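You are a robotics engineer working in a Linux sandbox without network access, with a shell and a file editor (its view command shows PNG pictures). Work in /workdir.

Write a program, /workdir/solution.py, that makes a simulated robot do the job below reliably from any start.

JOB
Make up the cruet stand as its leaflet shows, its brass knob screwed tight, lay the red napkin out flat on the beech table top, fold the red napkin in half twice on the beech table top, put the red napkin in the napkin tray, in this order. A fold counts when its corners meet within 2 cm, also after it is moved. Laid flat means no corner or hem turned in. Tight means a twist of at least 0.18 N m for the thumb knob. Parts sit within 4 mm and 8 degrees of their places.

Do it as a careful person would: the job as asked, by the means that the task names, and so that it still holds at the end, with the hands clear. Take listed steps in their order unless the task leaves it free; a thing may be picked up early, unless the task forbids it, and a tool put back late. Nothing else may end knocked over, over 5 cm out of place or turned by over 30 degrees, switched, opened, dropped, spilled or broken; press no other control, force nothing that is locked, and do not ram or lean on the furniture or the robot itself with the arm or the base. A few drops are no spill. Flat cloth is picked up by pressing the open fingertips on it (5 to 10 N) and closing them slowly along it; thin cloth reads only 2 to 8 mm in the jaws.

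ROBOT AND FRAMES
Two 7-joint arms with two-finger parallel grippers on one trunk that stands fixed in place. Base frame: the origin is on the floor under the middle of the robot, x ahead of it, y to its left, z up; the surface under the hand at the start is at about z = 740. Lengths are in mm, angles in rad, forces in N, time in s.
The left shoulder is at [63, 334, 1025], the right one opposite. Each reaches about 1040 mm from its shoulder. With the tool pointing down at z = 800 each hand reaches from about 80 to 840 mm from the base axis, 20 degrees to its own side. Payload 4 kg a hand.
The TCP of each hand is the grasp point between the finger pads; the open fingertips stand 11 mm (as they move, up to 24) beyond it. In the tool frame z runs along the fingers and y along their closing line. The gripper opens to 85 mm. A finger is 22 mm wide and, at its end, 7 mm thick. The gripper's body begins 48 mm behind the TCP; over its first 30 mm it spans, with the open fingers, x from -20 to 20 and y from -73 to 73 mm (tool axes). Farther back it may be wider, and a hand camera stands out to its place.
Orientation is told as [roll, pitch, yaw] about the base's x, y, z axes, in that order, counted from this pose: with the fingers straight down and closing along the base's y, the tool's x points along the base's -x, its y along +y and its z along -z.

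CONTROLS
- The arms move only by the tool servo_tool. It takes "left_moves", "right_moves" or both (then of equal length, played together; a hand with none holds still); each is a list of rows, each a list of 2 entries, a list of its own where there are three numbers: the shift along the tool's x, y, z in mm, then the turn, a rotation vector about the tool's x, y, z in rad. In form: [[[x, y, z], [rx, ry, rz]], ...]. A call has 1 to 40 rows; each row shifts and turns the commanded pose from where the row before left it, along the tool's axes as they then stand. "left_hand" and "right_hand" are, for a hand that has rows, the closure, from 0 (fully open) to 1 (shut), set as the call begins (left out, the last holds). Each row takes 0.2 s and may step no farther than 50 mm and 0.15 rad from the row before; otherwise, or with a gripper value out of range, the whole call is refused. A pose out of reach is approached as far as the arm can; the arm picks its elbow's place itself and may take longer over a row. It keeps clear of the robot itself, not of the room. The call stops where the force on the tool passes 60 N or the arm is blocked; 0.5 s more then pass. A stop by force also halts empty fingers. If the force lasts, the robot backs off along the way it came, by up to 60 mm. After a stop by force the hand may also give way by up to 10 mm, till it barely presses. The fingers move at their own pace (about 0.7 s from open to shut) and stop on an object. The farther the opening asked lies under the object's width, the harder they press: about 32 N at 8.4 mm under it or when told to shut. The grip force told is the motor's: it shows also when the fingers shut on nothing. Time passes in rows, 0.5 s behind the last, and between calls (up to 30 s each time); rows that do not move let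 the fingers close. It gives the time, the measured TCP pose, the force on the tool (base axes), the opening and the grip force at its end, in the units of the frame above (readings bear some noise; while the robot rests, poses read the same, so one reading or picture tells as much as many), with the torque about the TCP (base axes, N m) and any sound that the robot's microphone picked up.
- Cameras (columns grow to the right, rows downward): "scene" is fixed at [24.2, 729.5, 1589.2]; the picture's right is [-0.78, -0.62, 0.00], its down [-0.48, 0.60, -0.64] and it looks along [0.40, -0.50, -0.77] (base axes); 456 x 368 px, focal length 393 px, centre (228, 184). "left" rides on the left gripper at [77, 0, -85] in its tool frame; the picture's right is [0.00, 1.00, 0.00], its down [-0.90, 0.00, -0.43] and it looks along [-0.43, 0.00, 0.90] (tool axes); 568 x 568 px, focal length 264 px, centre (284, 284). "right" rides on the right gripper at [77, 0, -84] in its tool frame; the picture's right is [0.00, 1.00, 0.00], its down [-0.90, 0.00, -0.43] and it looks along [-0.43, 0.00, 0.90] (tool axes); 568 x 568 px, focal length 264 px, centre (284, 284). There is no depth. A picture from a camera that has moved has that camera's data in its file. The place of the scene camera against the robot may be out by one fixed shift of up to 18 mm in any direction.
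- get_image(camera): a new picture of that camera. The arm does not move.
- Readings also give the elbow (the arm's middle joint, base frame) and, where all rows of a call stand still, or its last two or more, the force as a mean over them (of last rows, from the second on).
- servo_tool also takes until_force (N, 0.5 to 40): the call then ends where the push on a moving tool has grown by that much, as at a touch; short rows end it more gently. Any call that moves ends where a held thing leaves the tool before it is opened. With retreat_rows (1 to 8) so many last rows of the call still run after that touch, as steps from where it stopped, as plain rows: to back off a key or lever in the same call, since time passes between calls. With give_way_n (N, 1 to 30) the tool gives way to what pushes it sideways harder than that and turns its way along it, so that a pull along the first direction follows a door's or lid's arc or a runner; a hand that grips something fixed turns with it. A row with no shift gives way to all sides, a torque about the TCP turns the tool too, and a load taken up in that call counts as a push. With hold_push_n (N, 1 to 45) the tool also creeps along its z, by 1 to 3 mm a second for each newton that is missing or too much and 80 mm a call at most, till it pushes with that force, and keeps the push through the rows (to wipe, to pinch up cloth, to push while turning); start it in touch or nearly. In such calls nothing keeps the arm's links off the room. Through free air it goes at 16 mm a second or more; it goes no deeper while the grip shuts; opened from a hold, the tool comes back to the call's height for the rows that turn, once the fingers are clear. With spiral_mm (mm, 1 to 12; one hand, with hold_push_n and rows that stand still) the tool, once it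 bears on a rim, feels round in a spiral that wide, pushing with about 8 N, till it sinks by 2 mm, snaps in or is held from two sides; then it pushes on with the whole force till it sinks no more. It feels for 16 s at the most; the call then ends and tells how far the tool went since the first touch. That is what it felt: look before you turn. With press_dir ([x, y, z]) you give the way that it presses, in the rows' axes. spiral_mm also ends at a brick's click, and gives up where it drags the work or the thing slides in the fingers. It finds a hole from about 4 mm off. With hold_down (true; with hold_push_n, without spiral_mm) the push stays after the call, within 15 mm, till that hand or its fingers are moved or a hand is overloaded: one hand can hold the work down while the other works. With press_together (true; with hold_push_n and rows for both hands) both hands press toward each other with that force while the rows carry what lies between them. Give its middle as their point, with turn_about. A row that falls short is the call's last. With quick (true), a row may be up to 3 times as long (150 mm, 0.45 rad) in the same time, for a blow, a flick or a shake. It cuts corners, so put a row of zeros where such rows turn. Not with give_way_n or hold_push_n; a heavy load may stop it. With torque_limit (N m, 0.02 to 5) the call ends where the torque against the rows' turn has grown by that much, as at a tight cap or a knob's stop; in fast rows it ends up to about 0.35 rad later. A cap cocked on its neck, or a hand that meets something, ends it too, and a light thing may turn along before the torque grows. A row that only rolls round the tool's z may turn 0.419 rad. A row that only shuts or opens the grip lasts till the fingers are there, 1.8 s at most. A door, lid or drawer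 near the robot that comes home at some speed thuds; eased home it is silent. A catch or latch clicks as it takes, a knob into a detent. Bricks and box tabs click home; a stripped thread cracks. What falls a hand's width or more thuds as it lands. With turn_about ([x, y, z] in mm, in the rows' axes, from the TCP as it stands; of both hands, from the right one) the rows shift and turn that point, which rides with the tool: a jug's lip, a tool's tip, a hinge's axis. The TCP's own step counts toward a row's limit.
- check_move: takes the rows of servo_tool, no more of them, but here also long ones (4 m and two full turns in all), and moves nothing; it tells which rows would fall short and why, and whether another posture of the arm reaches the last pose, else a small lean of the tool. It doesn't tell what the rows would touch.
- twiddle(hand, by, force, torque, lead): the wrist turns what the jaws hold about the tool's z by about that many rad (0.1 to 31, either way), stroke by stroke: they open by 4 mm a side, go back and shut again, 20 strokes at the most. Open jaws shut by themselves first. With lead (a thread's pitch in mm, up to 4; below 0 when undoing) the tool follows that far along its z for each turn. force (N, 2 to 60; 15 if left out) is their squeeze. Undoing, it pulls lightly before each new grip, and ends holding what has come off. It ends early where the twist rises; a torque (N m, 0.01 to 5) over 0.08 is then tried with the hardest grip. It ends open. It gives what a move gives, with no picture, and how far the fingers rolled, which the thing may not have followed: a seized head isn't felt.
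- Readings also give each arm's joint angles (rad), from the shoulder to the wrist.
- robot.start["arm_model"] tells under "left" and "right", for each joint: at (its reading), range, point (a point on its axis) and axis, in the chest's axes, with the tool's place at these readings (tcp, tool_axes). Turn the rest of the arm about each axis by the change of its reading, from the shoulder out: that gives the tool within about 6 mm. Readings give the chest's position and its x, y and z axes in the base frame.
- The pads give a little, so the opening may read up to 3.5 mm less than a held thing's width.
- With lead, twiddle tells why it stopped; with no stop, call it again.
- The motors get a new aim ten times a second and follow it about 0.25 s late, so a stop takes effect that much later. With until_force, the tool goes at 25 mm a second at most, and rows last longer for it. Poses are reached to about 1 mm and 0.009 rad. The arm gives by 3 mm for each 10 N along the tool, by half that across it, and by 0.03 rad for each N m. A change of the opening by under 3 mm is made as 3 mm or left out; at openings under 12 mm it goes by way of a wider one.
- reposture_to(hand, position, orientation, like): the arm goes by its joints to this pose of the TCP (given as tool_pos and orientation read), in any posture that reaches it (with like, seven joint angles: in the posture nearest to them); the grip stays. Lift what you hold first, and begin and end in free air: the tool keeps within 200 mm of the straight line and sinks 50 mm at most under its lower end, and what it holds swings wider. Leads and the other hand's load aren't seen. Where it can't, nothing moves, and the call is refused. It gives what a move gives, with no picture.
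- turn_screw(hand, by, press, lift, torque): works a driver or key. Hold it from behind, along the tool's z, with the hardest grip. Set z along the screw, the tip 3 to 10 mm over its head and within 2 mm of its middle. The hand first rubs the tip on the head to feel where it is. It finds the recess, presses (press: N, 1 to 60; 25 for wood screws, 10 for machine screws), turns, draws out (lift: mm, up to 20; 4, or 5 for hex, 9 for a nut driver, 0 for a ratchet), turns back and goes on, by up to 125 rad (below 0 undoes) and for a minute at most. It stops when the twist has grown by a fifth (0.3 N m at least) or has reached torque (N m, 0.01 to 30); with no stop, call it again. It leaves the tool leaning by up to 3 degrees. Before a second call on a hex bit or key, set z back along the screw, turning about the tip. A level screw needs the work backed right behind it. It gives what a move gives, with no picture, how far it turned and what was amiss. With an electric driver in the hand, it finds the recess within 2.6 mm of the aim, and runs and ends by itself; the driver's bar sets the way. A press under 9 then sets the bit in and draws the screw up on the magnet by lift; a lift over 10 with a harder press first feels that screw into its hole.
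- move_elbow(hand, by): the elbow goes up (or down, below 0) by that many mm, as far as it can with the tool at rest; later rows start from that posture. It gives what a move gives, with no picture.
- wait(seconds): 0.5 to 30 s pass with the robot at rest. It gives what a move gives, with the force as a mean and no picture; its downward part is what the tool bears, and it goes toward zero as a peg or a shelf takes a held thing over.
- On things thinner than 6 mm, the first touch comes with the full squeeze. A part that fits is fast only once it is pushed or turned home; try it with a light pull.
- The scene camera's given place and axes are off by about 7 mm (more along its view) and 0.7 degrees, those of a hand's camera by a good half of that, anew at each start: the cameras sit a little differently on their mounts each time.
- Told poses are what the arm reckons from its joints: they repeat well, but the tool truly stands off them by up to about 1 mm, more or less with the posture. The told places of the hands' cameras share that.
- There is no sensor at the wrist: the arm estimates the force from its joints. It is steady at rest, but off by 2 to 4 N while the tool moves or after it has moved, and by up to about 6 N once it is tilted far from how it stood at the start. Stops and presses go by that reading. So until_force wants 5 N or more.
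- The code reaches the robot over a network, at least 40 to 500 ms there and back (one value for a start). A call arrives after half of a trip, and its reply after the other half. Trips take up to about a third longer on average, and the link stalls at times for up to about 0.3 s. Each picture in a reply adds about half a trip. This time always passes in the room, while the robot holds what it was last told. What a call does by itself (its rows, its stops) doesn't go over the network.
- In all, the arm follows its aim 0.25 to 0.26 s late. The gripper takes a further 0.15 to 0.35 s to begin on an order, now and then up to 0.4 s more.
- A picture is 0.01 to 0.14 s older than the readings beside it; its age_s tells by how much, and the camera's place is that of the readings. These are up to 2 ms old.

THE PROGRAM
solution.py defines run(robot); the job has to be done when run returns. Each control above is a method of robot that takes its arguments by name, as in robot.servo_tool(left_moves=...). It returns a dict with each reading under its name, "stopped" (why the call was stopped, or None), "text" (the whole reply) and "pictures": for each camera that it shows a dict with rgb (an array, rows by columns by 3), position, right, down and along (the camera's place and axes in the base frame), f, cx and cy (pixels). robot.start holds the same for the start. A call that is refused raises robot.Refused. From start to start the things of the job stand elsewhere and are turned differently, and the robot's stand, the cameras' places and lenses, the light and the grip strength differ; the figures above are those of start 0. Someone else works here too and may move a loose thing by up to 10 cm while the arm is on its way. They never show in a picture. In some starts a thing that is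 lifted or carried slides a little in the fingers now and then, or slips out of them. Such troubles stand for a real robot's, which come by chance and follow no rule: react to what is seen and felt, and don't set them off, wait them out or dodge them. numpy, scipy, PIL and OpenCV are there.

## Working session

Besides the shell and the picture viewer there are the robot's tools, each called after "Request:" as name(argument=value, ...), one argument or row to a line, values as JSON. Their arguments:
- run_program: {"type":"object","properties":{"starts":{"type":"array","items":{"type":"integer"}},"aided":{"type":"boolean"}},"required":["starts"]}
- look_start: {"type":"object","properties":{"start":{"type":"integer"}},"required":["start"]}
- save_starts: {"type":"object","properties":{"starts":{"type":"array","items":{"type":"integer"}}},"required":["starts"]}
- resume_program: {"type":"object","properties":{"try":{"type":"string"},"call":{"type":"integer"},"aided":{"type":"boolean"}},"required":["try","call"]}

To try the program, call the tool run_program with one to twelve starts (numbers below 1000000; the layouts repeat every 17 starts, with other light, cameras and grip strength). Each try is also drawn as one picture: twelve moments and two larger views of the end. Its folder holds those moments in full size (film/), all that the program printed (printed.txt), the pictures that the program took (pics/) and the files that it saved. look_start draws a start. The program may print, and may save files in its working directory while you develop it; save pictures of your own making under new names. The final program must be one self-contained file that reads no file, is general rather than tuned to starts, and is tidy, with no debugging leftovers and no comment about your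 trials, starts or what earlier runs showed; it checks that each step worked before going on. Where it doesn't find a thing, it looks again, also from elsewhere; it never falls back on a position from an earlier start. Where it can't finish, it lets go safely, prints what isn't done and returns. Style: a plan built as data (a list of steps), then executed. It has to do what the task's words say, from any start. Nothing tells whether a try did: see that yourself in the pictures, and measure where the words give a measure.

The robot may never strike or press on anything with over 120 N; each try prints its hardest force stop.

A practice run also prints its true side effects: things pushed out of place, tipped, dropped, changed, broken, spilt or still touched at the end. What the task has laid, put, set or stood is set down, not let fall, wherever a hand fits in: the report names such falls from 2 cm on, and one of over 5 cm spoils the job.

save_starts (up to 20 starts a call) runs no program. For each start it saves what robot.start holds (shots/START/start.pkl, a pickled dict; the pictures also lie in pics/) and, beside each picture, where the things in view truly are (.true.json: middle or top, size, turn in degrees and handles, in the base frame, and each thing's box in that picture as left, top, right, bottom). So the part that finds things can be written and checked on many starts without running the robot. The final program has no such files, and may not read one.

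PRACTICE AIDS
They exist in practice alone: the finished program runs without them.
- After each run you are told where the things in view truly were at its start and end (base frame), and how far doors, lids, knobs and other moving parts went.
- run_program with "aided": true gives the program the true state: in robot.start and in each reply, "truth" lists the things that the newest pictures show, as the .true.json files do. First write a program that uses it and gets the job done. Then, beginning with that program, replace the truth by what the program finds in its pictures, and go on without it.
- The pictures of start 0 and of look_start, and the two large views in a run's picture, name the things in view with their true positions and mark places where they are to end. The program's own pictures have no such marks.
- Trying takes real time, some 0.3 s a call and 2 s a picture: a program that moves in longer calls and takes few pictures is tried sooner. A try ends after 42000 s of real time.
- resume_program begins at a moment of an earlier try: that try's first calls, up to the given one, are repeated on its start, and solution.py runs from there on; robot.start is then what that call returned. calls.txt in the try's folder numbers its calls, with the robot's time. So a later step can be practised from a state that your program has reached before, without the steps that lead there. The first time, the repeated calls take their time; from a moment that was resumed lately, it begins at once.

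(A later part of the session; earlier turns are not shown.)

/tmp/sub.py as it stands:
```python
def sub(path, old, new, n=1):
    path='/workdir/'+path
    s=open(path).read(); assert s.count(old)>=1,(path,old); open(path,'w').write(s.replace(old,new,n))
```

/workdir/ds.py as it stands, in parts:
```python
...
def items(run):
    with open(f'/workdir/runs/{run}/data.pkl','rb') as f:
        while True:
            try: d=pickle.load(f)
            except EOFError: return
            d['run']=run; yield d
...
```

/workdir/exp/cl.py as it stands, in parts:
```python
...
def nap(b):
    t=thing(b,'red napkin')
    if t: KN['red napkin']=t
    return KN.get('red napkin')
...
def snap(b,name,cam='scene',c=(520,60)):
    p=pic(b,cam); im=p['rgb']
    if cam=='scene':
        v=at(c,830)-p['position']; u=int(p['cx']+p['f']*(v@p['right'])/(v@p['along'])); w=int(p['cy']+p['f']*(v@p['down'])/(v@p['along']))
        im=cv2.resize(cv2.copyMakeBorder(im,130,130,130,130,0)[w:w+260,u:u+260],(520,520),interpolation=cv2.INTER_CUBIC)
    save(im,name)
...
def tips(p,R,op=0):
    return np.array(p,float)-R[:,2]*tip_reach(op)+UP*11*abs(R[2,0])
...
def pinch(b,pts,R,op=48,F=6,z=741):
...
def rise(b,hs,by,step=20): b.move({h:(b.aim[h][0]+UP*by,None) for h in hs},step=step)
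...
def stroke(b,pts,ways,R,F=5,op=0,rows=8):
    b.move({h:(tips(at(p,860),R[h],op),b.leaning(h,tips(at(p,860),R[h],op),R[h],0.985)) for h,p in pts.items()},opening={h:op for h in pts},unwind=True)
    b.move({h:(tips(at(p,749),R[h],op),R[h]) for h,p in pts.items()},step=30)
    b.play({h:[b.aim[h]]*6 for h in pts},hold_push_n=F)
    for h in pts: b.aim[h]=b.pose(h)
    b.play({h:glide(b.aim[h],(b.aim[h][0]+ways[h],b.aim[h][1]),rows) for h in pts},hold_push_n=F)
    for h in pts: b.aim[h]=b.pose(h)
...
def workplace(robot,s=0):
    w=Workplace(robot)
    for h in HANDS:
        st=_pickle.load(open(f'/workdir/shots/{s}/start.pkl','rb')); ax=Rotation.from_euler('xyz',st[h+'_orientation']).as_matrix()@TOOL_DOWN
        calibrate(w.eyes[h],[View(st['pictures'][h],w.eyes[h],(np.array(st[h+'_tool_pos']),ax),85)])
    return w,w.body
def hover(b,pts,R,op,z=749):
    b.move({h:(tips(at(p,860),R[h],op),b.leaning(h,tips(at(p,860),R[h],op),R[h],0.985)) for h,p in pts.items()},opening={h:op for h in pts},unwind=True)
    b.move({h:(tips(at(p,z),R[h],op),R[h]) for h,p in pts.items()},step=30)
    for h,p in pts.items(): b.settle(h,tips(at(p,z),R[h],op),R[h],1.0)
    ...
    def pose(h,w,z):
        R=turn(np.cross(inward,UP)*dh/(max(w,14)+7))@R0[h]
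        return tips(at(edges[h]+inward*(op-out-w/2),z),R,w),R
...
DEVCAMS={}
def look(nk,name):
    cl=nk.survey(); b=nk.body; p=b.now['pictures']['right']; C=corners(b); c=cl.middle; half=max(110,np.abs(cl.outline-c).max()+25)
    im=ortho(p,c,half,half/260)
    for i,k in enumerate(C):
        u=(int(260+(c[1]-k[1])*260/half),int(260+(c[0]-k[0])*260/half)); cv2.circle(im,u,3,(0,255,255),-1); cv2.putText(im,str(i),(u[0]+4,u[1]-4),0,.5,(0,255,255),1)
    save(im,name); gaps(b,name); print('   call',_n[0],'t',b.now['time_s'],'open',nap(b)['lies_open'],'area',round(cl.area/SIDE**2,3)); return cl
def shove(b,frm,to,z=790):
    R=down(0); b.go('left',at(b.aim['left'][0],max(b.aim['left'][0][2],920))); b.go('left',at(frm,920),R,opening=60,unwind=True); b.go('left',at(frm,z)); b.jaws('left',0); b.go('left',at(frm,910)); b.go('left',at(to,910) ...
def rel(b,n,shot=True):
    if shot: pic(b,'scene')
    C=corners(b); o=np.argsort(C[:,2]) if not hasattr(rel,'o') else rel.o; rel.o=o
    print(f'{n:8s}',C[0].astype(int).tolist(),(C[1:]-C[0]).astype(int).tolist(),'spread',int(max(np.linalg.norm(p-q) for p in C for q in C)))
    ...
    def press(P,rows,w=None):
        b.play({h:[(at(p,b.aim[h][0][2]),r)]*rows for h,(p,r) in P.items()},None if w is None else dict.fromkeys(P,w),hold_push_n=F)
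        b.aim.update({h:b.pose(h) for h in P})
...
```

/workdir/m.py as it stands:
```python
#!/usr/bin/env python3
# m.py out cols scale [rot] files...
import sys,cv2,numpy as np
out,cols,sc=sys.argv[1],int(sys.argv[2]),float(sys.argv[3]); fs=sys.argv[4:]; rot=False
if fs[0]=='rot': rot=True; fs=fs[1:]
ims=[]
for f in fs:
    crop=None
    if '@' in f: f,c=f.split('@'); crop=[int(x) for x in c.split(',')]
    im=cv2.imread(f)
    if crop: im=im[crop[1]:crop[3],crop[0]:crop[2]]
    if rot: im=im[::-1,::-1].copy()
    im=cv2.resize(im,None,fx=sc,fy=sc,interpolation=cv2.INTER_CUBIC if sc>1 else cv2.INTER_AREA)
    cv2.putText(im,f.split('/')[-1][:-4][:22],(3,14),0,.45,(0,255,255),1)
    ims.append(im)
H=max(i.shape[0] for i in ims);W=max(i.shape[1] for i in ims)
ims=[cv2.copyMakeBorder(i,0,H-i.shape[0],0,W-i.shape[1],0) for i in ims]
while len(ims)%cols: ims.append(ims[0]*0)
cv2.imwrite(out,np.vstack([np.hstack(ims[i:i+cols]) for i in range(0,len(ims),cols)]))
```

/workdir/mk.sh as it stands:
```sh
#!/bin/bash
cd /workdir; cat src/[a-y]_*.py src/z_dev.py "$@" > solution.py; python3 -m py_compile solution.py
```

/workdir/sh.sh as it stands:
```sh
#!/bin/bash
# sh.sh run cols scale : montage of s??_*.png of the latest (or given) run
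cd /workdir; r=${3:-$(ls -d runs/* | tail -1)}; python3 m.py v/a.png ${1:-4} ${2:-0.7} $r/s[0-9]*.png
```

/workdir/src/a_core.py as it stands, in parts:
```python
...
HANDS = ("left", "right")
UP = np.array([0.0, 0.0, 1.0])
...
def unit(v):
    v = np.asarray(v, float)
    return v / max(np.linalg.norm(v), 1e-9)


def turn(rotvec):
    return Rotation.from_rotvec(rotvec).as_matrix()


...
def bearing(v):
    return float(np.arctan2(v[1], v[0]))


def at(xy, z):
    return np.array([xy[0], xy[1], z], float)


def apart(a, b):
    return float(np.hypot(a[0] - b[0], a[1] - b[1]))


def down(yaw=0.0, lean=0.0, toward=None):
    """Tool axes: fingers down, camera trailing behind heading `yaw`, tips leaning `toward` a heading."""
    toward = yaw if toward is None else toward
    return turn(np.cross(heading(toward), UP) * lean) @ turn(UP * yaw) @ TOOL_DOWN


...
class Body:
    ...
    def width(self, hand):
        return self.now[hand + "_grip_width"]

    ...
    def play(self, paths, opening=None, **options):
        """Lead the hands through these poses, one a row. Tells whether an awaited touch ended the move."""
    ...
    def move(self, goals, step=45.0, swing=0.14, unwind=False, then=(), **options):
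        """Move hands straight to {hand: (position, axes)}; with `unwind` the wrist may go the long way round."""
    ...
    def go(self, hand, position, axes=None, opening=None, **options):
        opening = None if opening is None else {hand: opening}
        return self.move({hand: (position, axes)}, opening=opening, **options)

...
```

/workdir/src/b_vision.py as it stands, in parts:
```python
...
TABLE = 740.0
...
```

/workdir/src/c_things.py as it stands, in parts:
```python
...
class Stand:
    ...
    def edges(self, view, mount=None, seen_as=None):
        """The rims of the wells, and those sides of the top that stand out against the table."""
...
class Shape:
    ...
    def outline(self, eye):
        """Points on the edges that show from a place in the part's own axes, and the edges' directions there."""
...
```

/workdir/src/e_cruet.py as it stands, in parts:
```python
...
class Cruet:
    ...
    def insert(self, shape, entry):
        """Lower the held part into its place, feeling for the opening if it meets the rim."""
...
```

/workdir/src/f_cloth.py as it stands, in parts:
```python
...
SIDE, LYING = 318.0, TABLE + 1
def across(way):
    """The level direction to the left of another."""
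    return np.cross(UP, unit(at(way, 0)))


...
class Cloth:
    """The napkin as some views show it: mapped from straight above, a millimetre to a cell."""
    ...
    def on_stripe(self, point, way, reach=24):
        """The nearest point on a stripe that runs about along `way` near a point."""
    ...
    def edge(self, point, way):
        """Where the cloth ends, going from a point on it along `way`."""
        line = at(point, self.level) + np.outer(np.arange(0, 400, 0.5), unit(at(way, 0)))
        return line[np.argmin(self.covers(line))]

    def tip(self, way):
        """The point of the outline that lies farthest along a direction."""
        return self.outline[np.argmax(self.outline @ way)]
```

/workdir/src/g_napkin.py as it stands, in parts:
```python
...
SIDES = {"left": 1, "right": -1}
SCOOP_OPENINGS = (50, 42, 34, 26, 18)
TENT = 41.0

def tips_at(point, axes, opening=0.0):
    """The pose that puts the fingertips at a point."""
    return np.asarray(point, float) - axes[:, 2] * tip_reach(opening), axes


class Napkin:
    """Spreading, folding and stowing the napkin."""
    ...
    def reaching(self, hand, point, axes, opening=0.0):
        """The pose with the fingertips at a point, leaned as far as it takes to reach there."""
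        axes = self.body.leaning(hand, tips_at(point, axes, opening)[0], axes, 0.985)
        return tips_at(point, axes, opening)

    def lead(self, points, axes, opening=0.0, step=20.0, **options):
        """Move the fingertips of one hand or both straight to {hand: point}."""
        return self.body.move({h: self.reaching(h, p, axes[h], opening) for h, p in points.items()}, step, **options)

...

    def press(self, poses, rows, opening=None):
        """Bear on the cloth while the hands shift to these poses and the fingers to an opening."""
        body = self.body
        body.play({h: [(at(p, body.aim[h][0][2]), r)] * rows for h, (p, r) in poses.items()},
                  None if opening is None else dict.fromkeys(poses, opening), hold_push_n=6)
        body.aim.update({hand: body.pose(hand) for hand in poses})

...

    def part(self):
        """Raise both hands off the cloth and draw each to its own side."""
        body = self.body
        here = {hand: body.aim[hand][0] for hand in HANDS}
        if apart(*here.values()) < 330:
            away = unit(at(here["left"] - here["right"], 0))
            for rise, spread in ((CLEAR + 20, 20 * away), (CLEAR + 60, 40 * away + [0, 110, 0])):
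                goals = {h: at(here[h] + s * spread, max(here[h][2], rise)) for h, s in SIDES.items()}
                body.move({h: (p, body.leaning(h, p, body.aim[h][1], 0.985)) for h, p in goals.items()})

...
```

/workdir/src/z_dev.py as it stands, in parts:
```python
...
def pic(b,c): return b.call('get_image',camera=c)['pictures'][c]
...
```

View /workdir/v/a.png

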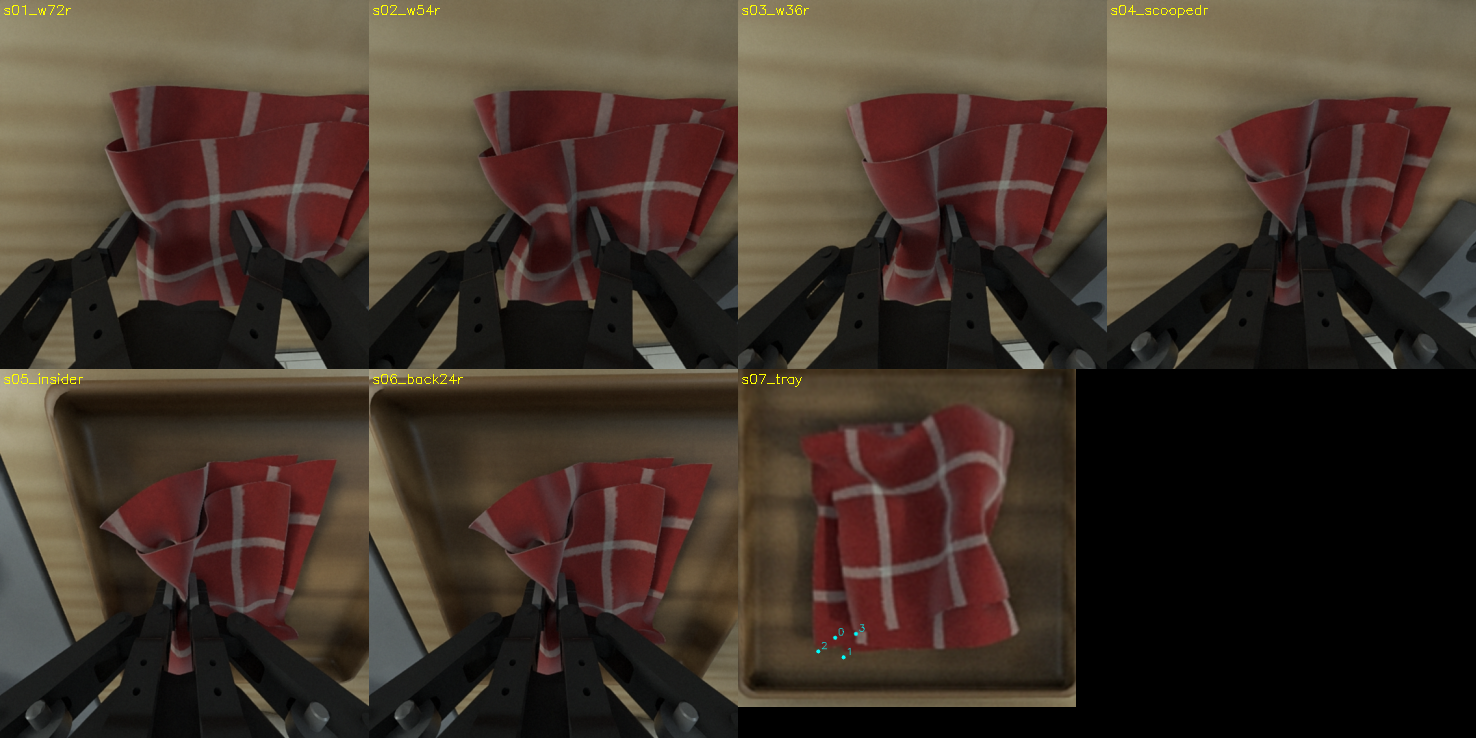

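```bash
cd /workdir
python3 - <<'E'
import sys; sys.path.insert(0,'/tmp')
from sub import sub
sub('src/f_cloth.py','''    def tip(self, way):
        """The point of the outline that lies farthest along a direction."""
        return self.outline[np.argmax(self.outline @ way)]''','''    def tip(self, way):
        """The point of the outline that lies farthest along a direction."""
        return self.outline[np.argmax(self.outline @ way)]

    def corner(self, first, second):
        """Where the two edges meet that face these directions; a curled tip does not count."""
        offsets = self.outline - self.tip(first + second)
        normals, levels = [], []
        for facing, other in ((first, second), (second, first)):
            stretch = self.outline[(np.abs(offsets @ other + 42) < 26) & (offsets @ facing > offsets @ other + 4)]
            if len(stretch) < 20:
                return self.tip(first + second)
            slope, level = np.polyfit(stretch @ other, stretch @ facing, 1)
            normals.append((facing - slope * other)[:2])
            levels.append(level)
        return at(np.linalg.solve(normals, levels), self.level)''')
s=open('src/g_napkin.py').read()
a=s.index('    def press(self'); b=s.index('    def part(self')
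s=s[:a]+'''    def press(self, poses, rows, opening=None, force=7):
        """Bear on the cloth while the hands shift to these poses and the fingers to an opening."""
        body = self.body
        body.play({h: [(at(p, body.aim[h][0][2]), r)] * rows for h, (p, r) in poses.items()},
                  None if opening is None else dict.fromkeys(poses, opening), hold_push_n=force)
        body.aim.update({hand: body.pose(hand) for hand in poses})

    def scoop(self, edges, inward, axes, bite, layers):
        """Take all layers at {hand: point of an edge}: one finger pins them `bite` mm in, the other sweeps the edge up."""
        def poses(opening):
            lean = turn(across(inward) * -0.75 * max(layers, 2) / (max(opening, 18) + 7))
            return {h: tips_at(at(p + inward * (bite - opening / 2), TABLE + 7 + 2 * layers), lean @ axes[h], opening)
                    for h, p in edges.items()}

        first, *openings = np.linspace(bite + 5, 18, round((bite - 4) / 8.5))
        self.hover(poses(first), first)
        self.press(poses(first), 7)
        for opening in openings:
            self.press(poses(opening), 2, opening)
        self.press(poses(2 + 2 * layers), 3, 0)

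    def fold(self, cloth, way, layers, shift, bite=46.0):
        """Carry the end that lies against `way` over to the other end, and lay it there off by `shift`."""
        side = across(way) * np.sign(across(way).sum())

        def end(corners, toward):
            line = unit(corners["left"] - corners["right"])
            outward = across(line) * np.sign(across(line) @ toward)
            return line, outward, {h: down(bearing(-s * line)) for h, s in SIDES.items()}

        corners = {h: cloth.corner(-way, s * side) for h, s in SIDES.items()}
        line, behind, axes = end(corners, -way)
        grips = {h: cloth.edge(corners[h] - s * 21 * line - 25 * behind, behind) for h, s in SIDES.items()}
        goals = {h: cloth.corner(way, s * side) for h, s in SIDES.items()}
        print("corners", corners, "goals", goals)
        self.scoop(grips, -behind, axes, bite, layers)
        DEV(self, "scooped")
        start = {hand: self.tips(hand) for hand in HANDS}
        line, ahead, final = end(goals, way)
        top = TABLE + 4 * layers

        def stops():
            middle = (goals["left"] + goals["right"]) / 2 + shift - ahead * (bite + LANDING[layers])
            return {h: middle + s * apart(*start.values()) / 2 * line for h, s in SIDES.items()}

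        def carry(share, height):
            points = {h: at(start[h] + share * (stop - start[h]), height) for h, stop in stops().items()}
            self.lead(points, final if share > 0.3 else axes)

        apex = top + 0.42 * apart(start["left"], stops()["left"])
        for share, height in ((0.08, top + 20), (0.5, apex), (0.85, top + 45)):
            carry(share, height)
        for hand, sign in SIDES.items():
            seen = Cloth([self.place.look(hand)], goals[hand], 110, TABLE + 2 * layers).corner(ahead, sign * line)
            print("again", hand, seen.round(1), (seen - goals[hand]).round(1))
            if apart(seen, goals[hand]) < 20:
                goals[hand] = seen
        DEV(self, "above")
        line, ahead, final = end(goals, way)
        for share, height in ((0.95, top + 24), (1.0, top + 7)):
            carry(share, height)
        DEV(self, "down")
        stop = stops()
        self.body.move({h: self.reaching(h, at(stop[h] + 12 * ahead, top + 5), final[h], 30) for h in HANDS}, 6, opening=dict.fromkeys(HANDS, 30))
        DEV(self, "opened")
        self.lead({h: at(stop[h] + (bite + 18) * ahead, top + 5) for h in HANDS}, final, 30, step=12)
        DEV(self, "swept")
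        self.lead({h: at(stop[h] + (bite + 18) * ahead, top + 70) for h in HANDS}, final, 30, step=40)

'''+s[b:]
s=s.replace('SCOOP_OPENINGS = (50, 42, 34, 26, 18)\nTENT = 41.0','LANDING = {1: 3.0, 2: -6.0}')
open('src/g_napkin.py','w').write(s)
E
cat >> exp/cl.py <<'E'
def DEV(nk,tag):
    b=nk.body
    for h in DEVCAMS.get(tag,''): snap(b,tag+h,{'l':'left','r':'right','s':'scene'}[h],*([(458,-200)] if h=='s' else []))
    if not DEVCAMS.get(tag): pic(b,'scene')
    C=corners(b)
    if max(np.linalg.norm(p-q) for p in C for q in C)<70: rel(b,tag,False)
    else: print(f'{tag:8s}',C.astype(int).tolist())
    if tag in ('scooped','down'): print('   tips',[(nk.tips(h).round().astype(int).tolist(),b.width(h)) for h in HANDS])
def pat(nk,h,p,F=10,op=0):
    b=nk.body; R=down(0); nk.hover({h:tips_at(at(p,765),R,op)},op); nk.press({h:b.aim[h]},10,force=F); DEV(nk,'pressed'); rise(b,[h],60); DEV(nk,'patted')
E
cat > exp/g7.py <<'E'
DEVCAMS.update(above='r')
def run(robot):
    w,b=workplace(robot); nk=Napkin(w); b.go('right',at(b.aim['right'][0]+[0,-100,0],1000)); shove(b,(376,288),(335,535))
    nk.spot=np.array([480.,110,741]); cl=look(nk,'flat')
    nk.fold(cl,np.array([-1.,0,0]),1,np.array([0,7.,0]))
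    nk.spot=np.array([420.,110,741]); cl=look(nk,'fold1')
    nk.fold(cl,np.array([0,1.,0]),2,np.zeros(3))
    nk.spot=np.array([420.,160,741]); cl=look(nk,'fold2')
    pat(nk,'right',corners(b).mean(0)+[14,-14,0])
E
./mk.sh exp/cl.py exp/g7.py
```

```text
(no output)
```

Request:
resume_program(
  try="028_start0",
  call=159,
  aided=true,
)

```text
start 0: the program ran to its end; ended at 533 s after 87 calls; force stops 0; side effects: none; picture: runs/060_start0/film.png
truly, at the start (base frame, mm): cruet stand middle [625.0, 358.0, 803.0], turned -108.0 degrees; handle post middle [487.0, 543.0, 796.0], turned -90.0 degrees; salt shaker middle [344.0, 370.0, 778.0], turned -42.0 degrees; pepper shaker middle [376.0, 288.0, 778.0], turned 62.0 degrees; sesame oil cruet middle [481.0, 378.0, 784.0], turned -110.0 degrees; rice vinegar cruet middle [376.0, 443.0, 784.0], turned -11.0 degrees; thumb knob middle [441.0, 585.0, 751.0], turned -153.0 degrees; red napkin middle [765.0, -213.0, 770.0], its own corners [[749.0, -84.0, 759.0], [663.0, -251.0, 756.0], [801.0, -341.0, 757.0], [862.0, -172.0, 757.0]], 32% lying open; beech table top top [648.0, 100.0, 740.0], turned -90.0 degrees; napkin tray top [458.0, -220.0, 745.0], turned -90.0 degrees; napkin tray middle [458.0, -220.0, 754.0], turned -90.0 degrees; peg board middle [457.0, 543.0, 755.0], turned -90.0 degrees; leaflet middle [848.0, 332.0, 873.0], turned -89.0 degrees
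truly, at the end (base frame, mm): cruet stand middle [625.0, 358.0, 803.0], turned -108.0 degrees; handle post middle [487.0, 543.0, 796.0], turned -90.0 degrees; salt shaker middle [344.0, 370.0, 778.0], turned -42.0 degrees; pepper shaker middle [335.0, 536.0, 778.0], turned 61.0 degrees; sesame oil cruet middle [481.0, 378.0, 784.0], turned -110.0 degrees; rice vinegar cruet middle [376.0, 443.0, 784.0], turned -11.0 degrees; thumb knob middle [441.0, 585.0, 751.0], turned -153.0 degrees; red napkin middle [413.0, 238.0, 748.0], its own corners [[319.0, 274.0, 747.0], [321.0, 278.0, 747.0], [334.0, 273.0, 754.0], [350.0, 288.0, 758.0]], 23% lying open; peg board middle [457.0, 543.0, 755.0], turned -90.0 degrees
flat     [[643, 271, 741], [328, 265, 748], [323, -37, 741], [641, -44, 741]] gaps [315, 318, 315, 302, 444, 439]
   call 14 t 407.7 open 0.97 area 0.93
corners {'left': array([641.78802209, 272.16330891, 741.        ]), 'right': array([644.48952025, -44.93931439, 741.        ])} goals {'left': array([325.92123525, 261.42844949, 741.        ]), 'right': array([325.78275709, -36.15656286, 741.        ])}
scooped  [[595, 268, 745], [329, 268, 748], [321, -37, 741], [596, -35, 741]]
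   tips [([593, 250, 741], 4.0), ([595, -24, 741], 2.0)]
again left [303.8 291.7 742. ] [-22.1  30.3   1. ]
again right [ 255.1 -118.2  742. ] [-70.6 -82.    1. ]
above    [[407, 274, 795], [329, 268, 748], [321, -37, 741], [408, -31, 788]]
down     [[375, 275, 758], [329, 271, 749], [320, -37, 741], [375, -29, 750]]
   tips [([374, 257, 752], 2.0), ([375, -18, 750], 2.0)]
opened   [[367, 261, 777], [329, 272, 749], [319, -36, 741], [369, -28, 752]]
swept    [[325, 271, 749], [328, 273, 748], [319, -36, 741], [340, -27, 754]]
fold1    [[329, 270, 758], [328, 273, 748], [319, -36, 741], [340, -27, 754]] gaps [10, 26, 297, 309, 306, 300]
   call 47 t 469.6 open 0.5 area 0.483
corners {'left': array([477.97912444, -59.36313808, 741.        ]), 'right': array([323.14022676, -31.86688572, 741.        ])} goals {'left': array([482.22088956, 267.03377162, 741.        ]), 'right': array([326.15494228, 273.07812245, 741.        ])}
scooped  [[330, 269, 757], [329, 272, 748], [339, 6, 740], [350, 4, 753]]
   tips [([464, -15, 742], 5.0), ([351, 5, 741], 2.6)]
again left [500.9 282.9 744. ] [18.7 15.9  3. ]
again right [282.8 324.3 744. ] [-43.3  51.2   3. ]
above    [[330, 270, 758], [329, 273, 748], [334, 198, 792], [347, 198, 806]]
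down     [325, 270, 750] [[4, 4, -2], [9, -39, 5], [21, -39, 19]] spread 50
   tips [([460, 227, 754], 2.0), ([346, 232, 756], 2.6)]
opened   [326, 270, 753] [[3, 4, -5], [10, -42, -1], [26, -38, 16]] spread 52
swept    [320, 273, 749] [[2, 4, -1], [22, 2, 3], [37, 22, 2]] spread 43
fold2    [[320, 273, 749], [322, 277, 748], [339, 270, 760], [351, 287, 759]] gaps [4, 20, 35, 21, 22, 32]
   call 79 t 521.0 open 0.23 area 0.196
pressed  [319, 274, 744] [[1, 4, 0], [21, -4, -2], [33, 13, 12]] spread 37
patted   [319, 274, 747] [[2, 4, 0], [15, -1, 7], [31, 14, 11]] spread 35
```

```bash
cd /workdir; ./sh.sh 3 0.75
```

```text
(no output)
```

View /workdir/v/a.png

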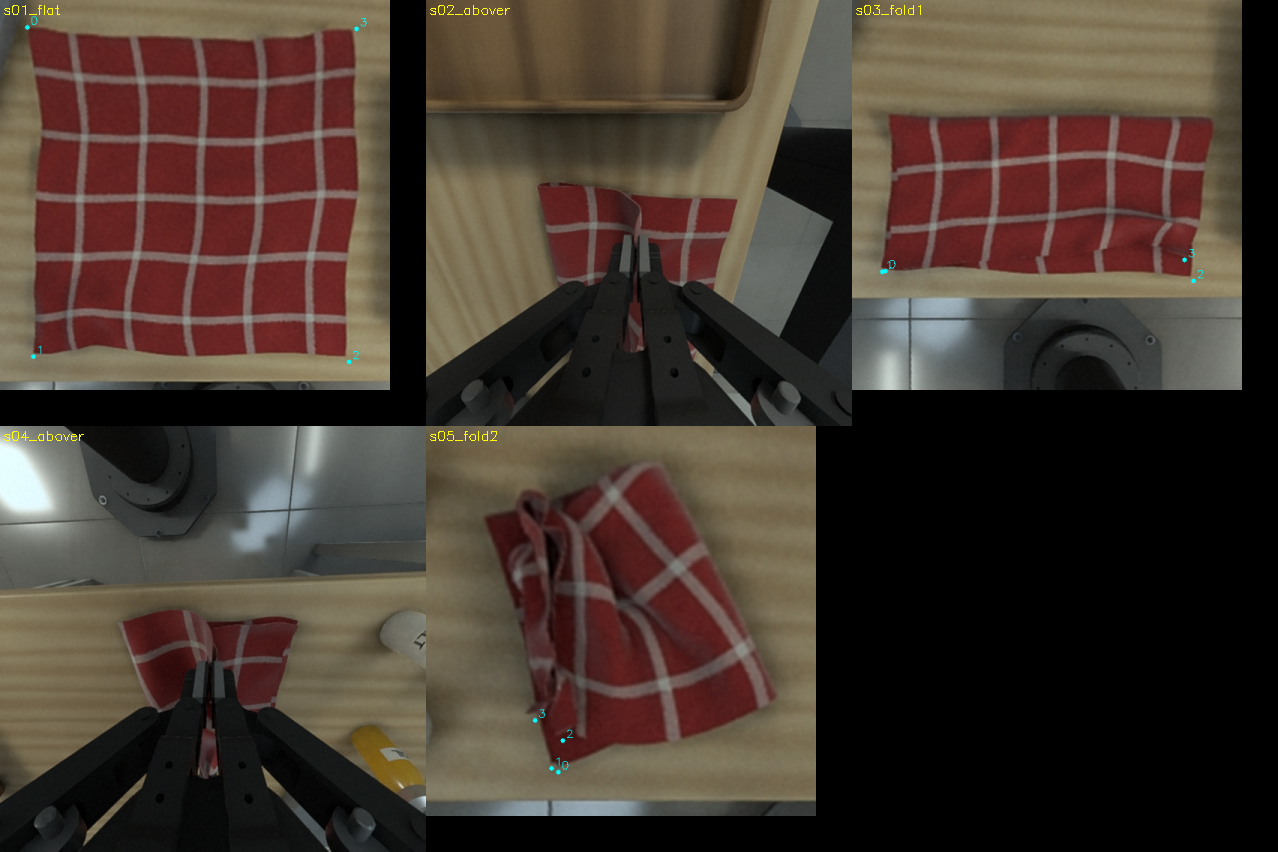

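```bash
cd /workdir
cp src/g_napkin.py exp/old_classical.txt
python3 - <<'E'
s=open('src/g_napkin.py').read()
a=s.index('    def fold(self'); b=s.index('    def part(self')
s=s[:a]+'''    def pinch(self, points, axes, widest, layers=1):
        """Gather the cloth into a ridge at {hand: point}, closing the fingers by small steps."""
        first, *openings = np.linspace(widest, 18, round((widest - 8) / 9))
        poses = {h: tips_at(at(p, TABLE + 7 + 2 * layers), axes[h], first) for h, p in points.items()}
        self.hover(poses, first)
        self.press(poses, 7)
        for opening in (*openings, 0):
            self.press(poses, 2, opening)
            DEV(self, f"w{opening:.0f}")

    def facing(self, points):
        """Tool axes for two hands side by side at these points, their cameras outward."""
        line = points["left"] - points["right"]
        return {h: down(bearing(-s * line)) for h, s in SIDES.items()}

    def iron(self, points, way, layers):
        """Press a fold flat at {hand: point on its rim}, which draws the upper half into line."""
        axes = self.facing(points)
        self.hover({h: tips_at(at(p - 30 * way, TABLE + 18 + 4 * layers), axes[h]) for h, p in points.items()}, 0)
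        self.lead({h: at(p - 8 * way, TABLE + 3 + 2 * layers) for h, p in points.items()}, axes, step=4)
        DEV(self, "low")
        self.press({h: self.body.aim[h] for h in points}, 4)
        DEV(self, "ironed")
        self.lead({h: at(p - 8 * way, TABLE + 60) for h, p in points.items()}, axes)

    def fold(self, points, way, goal, widest, layers):
        """Lift the napkin by its middle line and draw it down along `way`, so that the fold ends at `goal`."""
        axes = self.facing(points)
        self.pinch(points, axes, widest, layers)
        start = {hand: self.tips(hand) for hand in HANDS}
        middle, hang = (start["left"] + start["right"]) / 2, TABLE + SIDE / 2 - widest / 2

        def carry(point, height, step=20):
            self.lead({h: at(point + p - middle, height) for h, p in start.items()}, axes, step=step)

        carry(middle, TABLE + 60)
        DEV(self, "raised")
        carry(middle, hang + 20)
        DEV(self, "up")
        for back, height in ((230, hang + 20), (220, hang + 5), (120, hang - 20), (15, TABLE + 26), (0, TABLE + 8 + 2 * layers)):
            carry(goal - back * way, height)
            DEV(self, f"b{back}")
        self.body.play({h: [self.body.aim[h]] for h in HANDS}, dict.fromkeys(HANDS, 36))
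        DEV(self, "opened")
        carry(goal, TABLE + 80, 40)

'''+s[b:]
s=s.replace('LANDING = {1: 3.0, 2: -6.0}\n','')
open('src/g_napkin.py','w').write(s)
E
cat > exp/g8.py <<'E'
DEVCAMS.update(w45='r',w0='r',up='r',b120='r',opened='r')
def run(robot):
    w,b=workplace(robot); nk=Napkin(w); X,Y=np.eye(3)[:2]
    nk.spot=np.array([540.,90,741]); cl=look(nk,'fold1')
    nk.iron({'left':cl.edge(cl.middle+135*Y,X),'right':cl.edge(cl.middle-135*Y,X)},X,1)
    cl=look(nk,'ironed')
    far=cl.edge(cl.on_stripe(cl.middle+50*X,X),X); near=cl.edge(cl.on_stripe(cl.middle-50*X,X),-X)
    pts={'left':cl.on_stripe(far-22*X,X),'right':cl.on_stripe(near+24*X,X)}; print(pts)
    nk.fold(pts,-Y,at([cl.middle[0],-40],0),72,2)
    nk.spot=np.array([540.,20,741]); cl=look(nk,'fold2')
    nk.iron({'left':cl.edge(cl.middle+56*X,-Y),'right':cl.edge(cl.middle-56*X,-Y)},-Y,2)
    cl=look(nk,'ironed')
E
./mk.sh exp/cl.py exp/g8.py
```

```text
(no output)
```

Request:
resume_program(
  try="029_start0",
  call=183,
  aided=true,
)

```text
start 0: the program crashed; ended at 507 s after 45 calls; force stops 0; side effects: tt napkin is still touched; picture: runs/061_start0/film.png
truly, at the start (base frame, mm): cruet stand middle [625.0, 358.0, 803.0], turned -108.0 degrees; handle post middle [487.0, 543.0, 796.0], turned -90.0 degrees; salt shaker middle [344.0, 370.0, 778.0], turned -42.0 degrees; pepper shaker middle [376.0, 288.0, 778.0], turned 62.0 degrees; sesame oil cruet middle [481.0, 378.0, 784.0], turned -110.0 degrees; rice vinegar cruet middle [376.0, 443.0, 784.0], turned -11.0 degrees; thumb knob middle [441.0, 585.0, 751.0], turned -153.0 degrees; red napkin middle [765.0, -213.0, 770.0], its own corners [[749.0, -84.0, 759.0], [663.0, -251.0, 756.0], [801.0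, -341.0, 757.0], [862.0, -172.0, 757.0]], 32% lying open; beech table top top [648.0, 100.0, 740.0], turned -90.0 degrees; napkin tray top [458.0, -220.0, 745.0], turned -90.0 degrees; napkin tray middle [458.0, -220.0, 754.0], turned -90.0 degrees; peg board middle [457.0, 543.0, 755.0], turned -90.0 degrees; leaflet middle [848.0, 332.0, 873.0], turned -89.0 degrees
truly, at the end (base frame, mm): cruet stand middle [625.0, 358.0, 803.0], turned -108.0 degrees; handle post middle [487.0, 543.0, 796.0], turned -90.0 degrees; salt shaker middle [344.0, 370.0, 778.0], turned -42.0 degrees; pepper shaker middle [376.0, 288.0, 778.0], turned 62.0 degrees; sesame oil cruet middle [481.0, 378.0, 784.0], turned -110.0 degrees; rice vinegar cruet middle [376.0, 443.0, 784.0], turned -11.0 degrees; thumb knob middle [441.0, 585.0, 751.0], turned -153.0 degrees; red napkin middle [550.0, 97.0, 830.0], its own corners [[494.0, 131.0, 741.0], [486.0, 107.0, 751.0], [484.0, 78.0, 752.0], [496.0, 86.0, 751.0]], 12% lying open; beech table top top [648.0, 100.0, 740.0], turned -90.0 degrees; napkin tray middle [458.0, -220.0, 754.0], turned -90.0 degrees; leaflet middle [848.0, 332.0, 873.0], turned -89.0 degrees; linen basket middle [764.0, -214.0, 758.0], turned -111.0 degrees
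72, 250, 753], [458, -64, 741], [466, -61, 741]]
ironed   [[474, 255, 744], [471, 250, 753], [458, -64, 741], [466, -61, 741]] gaps [10, 8, 316, 314, 319, 311]
   call 19 t 470.4 open 0.52 area 0.468
{'left': array([586.90493441,  81.21701063, 741.        ]), 'right': array([481.90493441,  90.71701063, 741.        ])}
w63      [[476, 252, 744], [473, 246, 752], [461, -61, 741], [468, -58, 741]]
w54      [[474, 247, 744], [471, 241, 752], [460, -57, 741], [467, -54, 741]]
w45      [[470, 242, 744], [467, 235, 752], [463, -52, 741], [470, -49, 741]]
w36      [[471, 237, 744], [468, 231, 752], [463, -49, 741], [470, -46, 741]]
w27      [[468, 232, 744], [466, 226, 753], [461, -43, 741], [468, -40, 741]]
w18      [[468, 232, 744], [462, 220, 752], [460, -40, 741], [469, -39, 741]]
w0       [[474, 235, 744], [465, 216, 750], [459, -36, 741], [468, -37, 741]]
raised   [[476, 222, 744], [465, 201, 751], [459, -10, 741], [468, -10, 741]]
Traceback (most recent call last):
  File "solution.py", line 1842, in run
    nk.fold(pts,-Y,at([cl.middle[0],-40],0),72,2)
    ~~~~~~~^^^^^^^^^^^^^^^^^^^^^^^^^^^^^^^^^^^^^^
  File "solution.py", line 1582, in fold
    carry(middle, hang + 20)
    ~~~~~^^^^^^^^^^^^^^^^^^^
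  File "solution.py", line 1578, in carry
    self.lead({h: at(point + p - middle, height) for h, p in start.items()}, axes, step=step)
    ~~~~~~~~~^^^^^^^^^^^^^^^^^^^^^^^^^^^^^^^^^^^^^^^^^^^^^^^^^^^^^^^^^^^^^^^^^^^^^^^^^^^^^^^^
  File "solution.py", line 1512, in lead
    return self.body.move({h: self.reaching(h, p, axes[h], opening) for h, p in points.items()}, step, **options)
           ~~~~~~~~~~~~~~^^^^^^^^^^^^^^^^^^^^^^^^^^^^^^^^^^^^^^^^^^^^^^^^^^^^^^^^^^^^^^^^^^^^^^^^^^^^^^^^^^^^^^^^
  File "solution.py", line 232, in move
    return self.play({h: glide(self.aim[h], g, count, spins[h]) for h, g in goals.items()}, **options)
           ~~~~~~~~~^^^^^^^^^^^^^^^^^^^^^^^^^^^^^^^^^^^^^^^^^^^^^^^^^^^^^^^^^^^^^^^^^^^^^^^^^^^^^^^^^^
  File "solution.py", line 1733, in _play2
    try: return _play(self,*a,**k)
                ~~~~~^^^^^^^^^^^^^
  File "solution.py", line 194, in play
    raise Failed(stopped)
<run_path>.Failed: stopped in row 5 (right hand): the arm was blocked (forearm on the other arm); the commanded pose is now the measured one
```

```bash
cd /workdir; ./sh.sh 5 0.6
```

```text
(no output)
```

View /workdir/v/a.png

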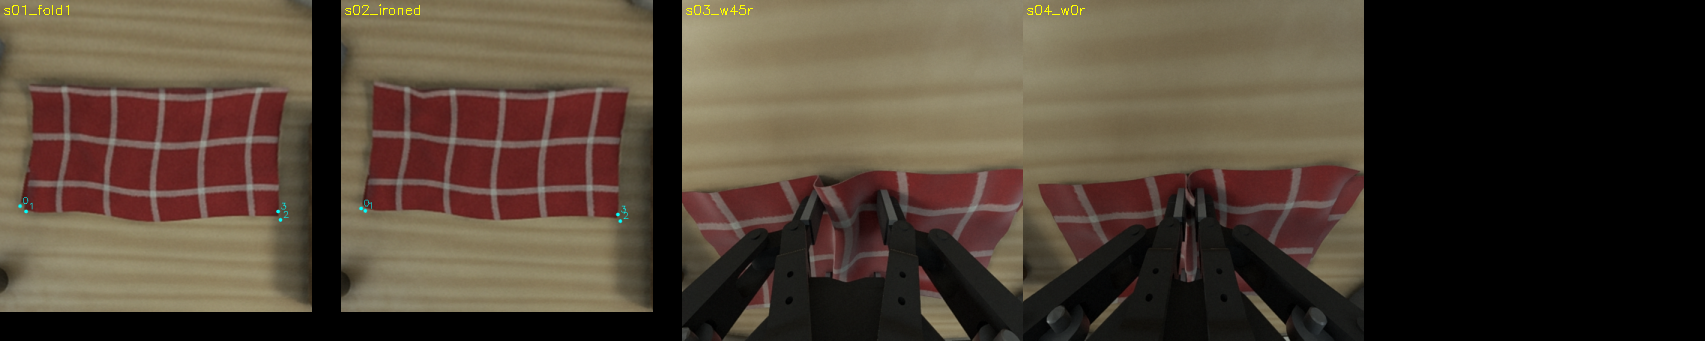

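```bash
cd /workdir
python3 - <<'E'
s=open('src/g_napkin.py').read()
a=s.index('    def pinch(self'); b=s.index('    def part(self')
s=s[:a]+'''    def pinch(self, points, axes, strokes):
        """Gather the cloth into a ridge at {hand: point}: each stroke presses and closes through some openings."""
        poses = {h: tips_at(at(p, TABLE + 10), axes[h], strokes[0][0]) for h, p in points.items()}
        self.hover(poses, strokes[0][0])
        for number, (first, *openings) in enumerate(strokes):
            if number:
                self.body.play({h: [pose] * 2 for h, pose in poses.items()})
                self.body.play({h: [pose] for h, pose in poses.items()}, dict.fromkeys(poses, first))
            self.press(poses, 7)
            for opening in openings:
                self.press(poses, 2, opening)
                DEV(self, f"w{opening:.0f}")

    def facing(self, points):
        """Tool axes for two hands side by side at these points, their cameras outward."""
        line = points["left"] - points["right"]
        return {h: down(bearing(-s * line)) for h, s in SIDES.items()}

    def nudge(self, points, way, by, gap=9.0):
        """Push the edge at {hand: point} along `way` with the fingers' sides, which brings its layers flush."""
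        axes = {h: down(bearing(way) + np.pi * (np.cos(bearing(way) + s * 0.9) < 0)) for h, s in SIDES.items()}
        behind = {h: p - way * (11 + gap) for h, p in points.items()}
        self.hover({h: tips_at(at(p, TABLE + 1), axes[h]) for h, p in behind.items()}, 8)
        DEV(self, "behind")
        self.lead({h: at(p + way * (gap + by), TABLE + 1) for h, p in behind.items()}, axes, step=4)
        DEV(self, "pushed")
        self.lead({h: at(p + way * by, TABLE + 5) for h, p in behind.items()}, axes)
        self.lead({h: at(p + way * by, TABLE + 70) for h, p in behind.items()}, axes, step=40)

    def fold(self, points, way, goal, strokes, swing):
        """Lift the napkin by its middle line, swing it round, and draw it down along `way` to end at `goal`."""
        axes = self.facing(points)
        self.pinch(points, axes, strokes)
        start = {hand: self.tips(hand) for hand in HANDS}
        middle = (start["left"] + start["right"]) / 2
        hang = TABLE + SIDE / 2 - sum(stroke[0] - stroke[-1] for stroke in strokes) / 2

        def carry(point, height, share=1.0, step=20):
            spin = turn(UP * swing * share)
            leaned = {h: turn(np.array([-s * 0.18 * share, 0, 0])) @ spin @ axes[h] for h, s in SIDES.items()}
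            self.lead({h: at(point + spin @ (p - middle), height) for h, p in start.items()}, leaned, step=step)

        carry(middle, TABLE + 60, 0)
        DEV(self, "raised")
        carry(middle, hang + 25, 0)
        DEV(self, "up")
        for share in (1 / 3, 2 / 3, 1):
            carry(middle + share * (goal - 230 * way - middle), hang + 25, share)
        for back, height in ((220, hang + 8), (120, hang - 18), (15, TABLE + 26), (0, TABLE + 12)):
            carry(goal - back * way, height)
            DEV(self, f"b{back}")
        self.body.play({h: [self.body.aim[h]] for h in HANDS}, dict.fromkeys(HANDS, 36))
        DEV(self, "opened")
        carry(goal, TABLE + 80, step=40)

'''+s[b:]
open('src/g_napkin.py','w').write(s)
E
cat > exp/g9.py <<'E'
DEVCAMS.update(pushed='r')
def run(robot):
    w,b=workplace(robot); nk=Napkin(w); X,Y=np.eye(3)[:2]; pic(b,'scene'); C=corners(b); print(C)
    nk.spot=at(nap(b)['centre'],741); cl=look(nk,'fold1')
    n=Y*np.sign(C.mean(0)[1]-cl.middle[1])
    far,near=cl.corner(n,X),cl.corner(n,-X); print(far,near)
    nk.nudge({'left':far-14*X,'right':near+14*X},-n,14)
    cl=look(nk,'hems')
    far,near=cl.corner(n,X),cl.corner(n,-X); print(far,near)
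    nk.nudge({'right':near-14*n},X,14)
    cl=look(nk,'near')
    far,near=cl.corner(n,X),cl.corner(n,-X); print(far,near)
    nk.nudge({'right':far-14*n},-X,14)
    cl=look(nk,'far')
E
./mk.sh exp/cl.py exp/g9.py
```

```text
(no output)
```

Request:
resume_program(
  try="033_start0",
  call=182,
  aided=true,
)

```text
start 0: the program crashed; ended at 483 s after 38 calls; force stops 0; side effects: none; picture: runs/062_start0/film.png
truly, at the start (base frame, mm): cruet stand middle [625.0, 358.0, 803.0], turned -108.0 degrees; handle post middle [487.0, 543.0, 796.0], turned -90.0 degrees; salt shaker middle [344.0, 370.0, 778.0], turned -42.0 degrees; pepper shaker middle [376.0, 288.0, 778.0], turned 62.0 degrees; sesame oil cruet middle [481.0, 378.0, 784.0], turned -110.0 degrees; rice vinegar cruet middle [376.0, 443.0, 784.0], turned -11.0 degrees; thumb knob middle [441.0, 585.0, 751.0], turned -153.0 degrees; red napkin middle [765.0, -213.0, 770.0], its own corners [[749.0, -84.0, 759.0], [663.0, -251.0, 756.0], [801.0, -341.0, 757.0], [862.0, -172.0, 757.0]], 32% lying open; beech table top top [648.0, 100.0, 740.0], turned -90.0 degrees; napkin tray top [458.0, -220.0, 745.0], turned -90.0 degrees; napkin tray middle [458.0, -220.0, 754.0], turned -90.0 degrees; peg board middle [457.0, 543.0, 755.0], turned -90.0 degrees; leaflet middle [848.0, 332.0, 873.0], turned -89.0 degrees
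truly, at the end (base frame, mm): cruet stand middle [625.0, 358.0, 803.0], turned -108.0 degrees; handle post middle [487.0, 543.0, 796.0], turned -90.0 degrees; salt shaker middle [344.0, 370.0, 778.0], turned -42.0 degrees; pepper shaker middle [376.0, 288.0, 778.0], turned 62.0 degrees; sesame oil cruet middle [481.0, 378.0, 784.0], turned -110.0 degrees; rice vinegar cruet middle [376.0, 443.0, 784.0], turned -11.0 degrees; thumb knob middle [441.0, 585.0, 751.0], turned -153.0 degrees; red napkin middle [481.0, 75.0, 743.0], its own corners [[647.0, 151.0, 741.0], [333.0, 148.0, 749.0], [325.0, 140.0, 741.0], [639.0, 143.0, 741.0]], 50% lying open; beech table top top [648.0, 100.0, 740.0], turned -90.0 degrees; napkin tray top [458.0, -220.0, 745.0], turned -90.0 degrees; leaflet middle [848.0, 332.0, 873.0], turned -89.0 degrees; peg board middle [457.0, 543.0, 755.0], turned -90.0 degrees; linen basket middle [764.0, -214.0, 758.0], turned -111.0 degrees; napkin tray middle [458.0, -220.0, 754.0], turned -90.0 degrees
[[648. 155. 741.]
 [331. 152. 749.]
 [321. 147. 741.]
 [640. 145. 741.]]
fold1    [[648, 155, 741], [331, 152, 749], [321, 147, 741], [640, 145, 741]] gaps [317, 319, 12, 13, 327, 309]
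   call 4 t 432.0 open 0.51 area 0.485
[648.68604911 154.18730009 741.        ] [323.16404344 150.97680333 741.        ]
behind   [[648, 155, 741], [331, 152, 749], [321, 147, 741], [640, 145, 741]]
pushed   [[649, 133, 741], [333, 135, 749], [322, 133, 741], [639, 136, 741]]
hems     [[647, 151, 741], [332, 146, 748], [323, 141, 741], [639, 143, 741]] gaps [315, 316, 11, 12, 324, 307]
   call 20 t 458.1 open 0.5 area 0.48
[653.04721869 147.55123044 741.        ] [323.76058975 143.99532213 741.        ]
behind   [[647, 151, 741], [332, 146, 748], [323, 141, 741], [639, 143, 741]]
pushed   [[647, 151, 741], [342, 142, 756], [341, 141, 741], [639, 143, 741]]
near     [[647, 151, 741], [333, 148, 749], [325, 140, 741], [639, 143, 741]] gaps [314, 314, 11, 13, 322, 306]
   call 35 t 477.8 open 0.5 area 0.48
[653.39654237 146.99656617 741.        ] [329.14463826 144.75557696 741.        ]
Traceback (most recent call last):
  File "solution.py", line 1855, in run
    nk.nudge({'right':far-14*n},-X,14)
    ~~~~~~~~^^^^^^^^^^^^^^^^^^^^^^^^^^
  File "solution.py", line 1567, in nudge
    self.hover({h: tips_at(at(p, TABLE + 1), axes[h]) for h, p in behind.items()}, 8)
    ~~~~~~~~~~^^^^^^^^^^^^^^^^^^^^^^^^^^^^^^^^^^^^^^^^^^^^^^^^^^^^^^^^^^^^^^^^^^^^^^^
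  File "solution.py", line 1520, in hover
    body.move(poses, step=30)
    ~~~~~~~~~^^^^^^^^^^^^^^^^
  File "solution.py", line 232, in move
    return self.play({h: glide(self.aim[h], g, count, spins[h]) for h, g in goals.items()}, **options)
           ~~~~~~~~~^^^^^^^^^^^^^^^^^^^^^^^^^^^^^^^^^^^^^^^^^^^^^^^^^^^^^^^^^^^^^^^^^^^^^^^^^^^^^^^^^^
  File "solution.py", line 1742, in _play2
    try: return _play(self,*a,**k)
                ~~~~~^^^^^^^^^^^^^
  File "solution.py", line 190, in play
    raise OutOfReach(f"the {hand} hand cannot reach {np.round(aim_p)}")
<run_path>.OutOfReach: the right hand cannot reach [673. 133. 765.]
```

```bash
cd /workdir; ./sh.sh 4 0.65; cat $(ls -d runs/* | tail -1)/printed.txt | head -30
```

```text
[[648. 155. 741.]
 [331. 152. 749.]
 [321. 147. 741.]
 [640. 145. 741.]]
fold1    [[648, 155, 741], [331, 152, 749], [321, 147, 741], [640, 145, 741]] gaps [317, 319, 12, 13, 327, 309]
   call 4 t 432.0 open 0.51 area 0.485
[648.68604911 154.18730009 741.        ] [323.16404344 150.97680333 741.        ]
behind   [[648, 155, 741], [331, 152, 749], [321, 147, 741], [640, 145, 741]]
pushed   [[649, 133, 741], [333, 135, 749], [322, 133, 741], [639, 136, 741]]
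hems     [[647, 151, 741], [332, 146, 748], [323, 141, 741], [639, 143, 741]] gaps [315, 316, 11, 12, 324, 307]
   call 20 t 458.1 open 0.5 area 0.48
[653.04721869 147.55123044 741.        ] [323.76058975 143.99532213 741.        ]
behind   [[647, 151, 741], [332, 146, 748], [323, 141, 741], [639, 143, 741]]
pushed   [[647, 151, 741], [342, 142, 756], [341, 141, 741], [639, 143, 741]]
near     [[647, 151, 741], [333, 148, 749], [325, 140, 741], [639, 143, 741]] gaps [314, 314, 11, 13, 322, 306]
   call 35 t 477.8 open 0.5 area 0.48
[653.39654237 146.99656617 741.        ] [329.14463826 144.75557696 741.        ]
Traceback (most recent call last):
  File "solution.py", line 1855, in run
    nk.nudge({'right':far-14*n},-X,14)
    ~~~~~~~~^^^^^^^^^^^^^^^^^^^^^^^^^^
  File "solution.py", line 1567, in nudge
    self.hover({h: tips_at(at(p, TABLE + 1), axes[h]) for h, p in behind.items()}, 8)
    ~~~~~~~~~~^^^^^^^^^^^^^^^^^^^^^^^^^^^^^^^^^^^^^^^^^^^^^^^^^^^^^^^^^^^^^^^^^^^^^^^
  File "solution.py", line 1520, in hover
    body.move(poses, step=30)
```

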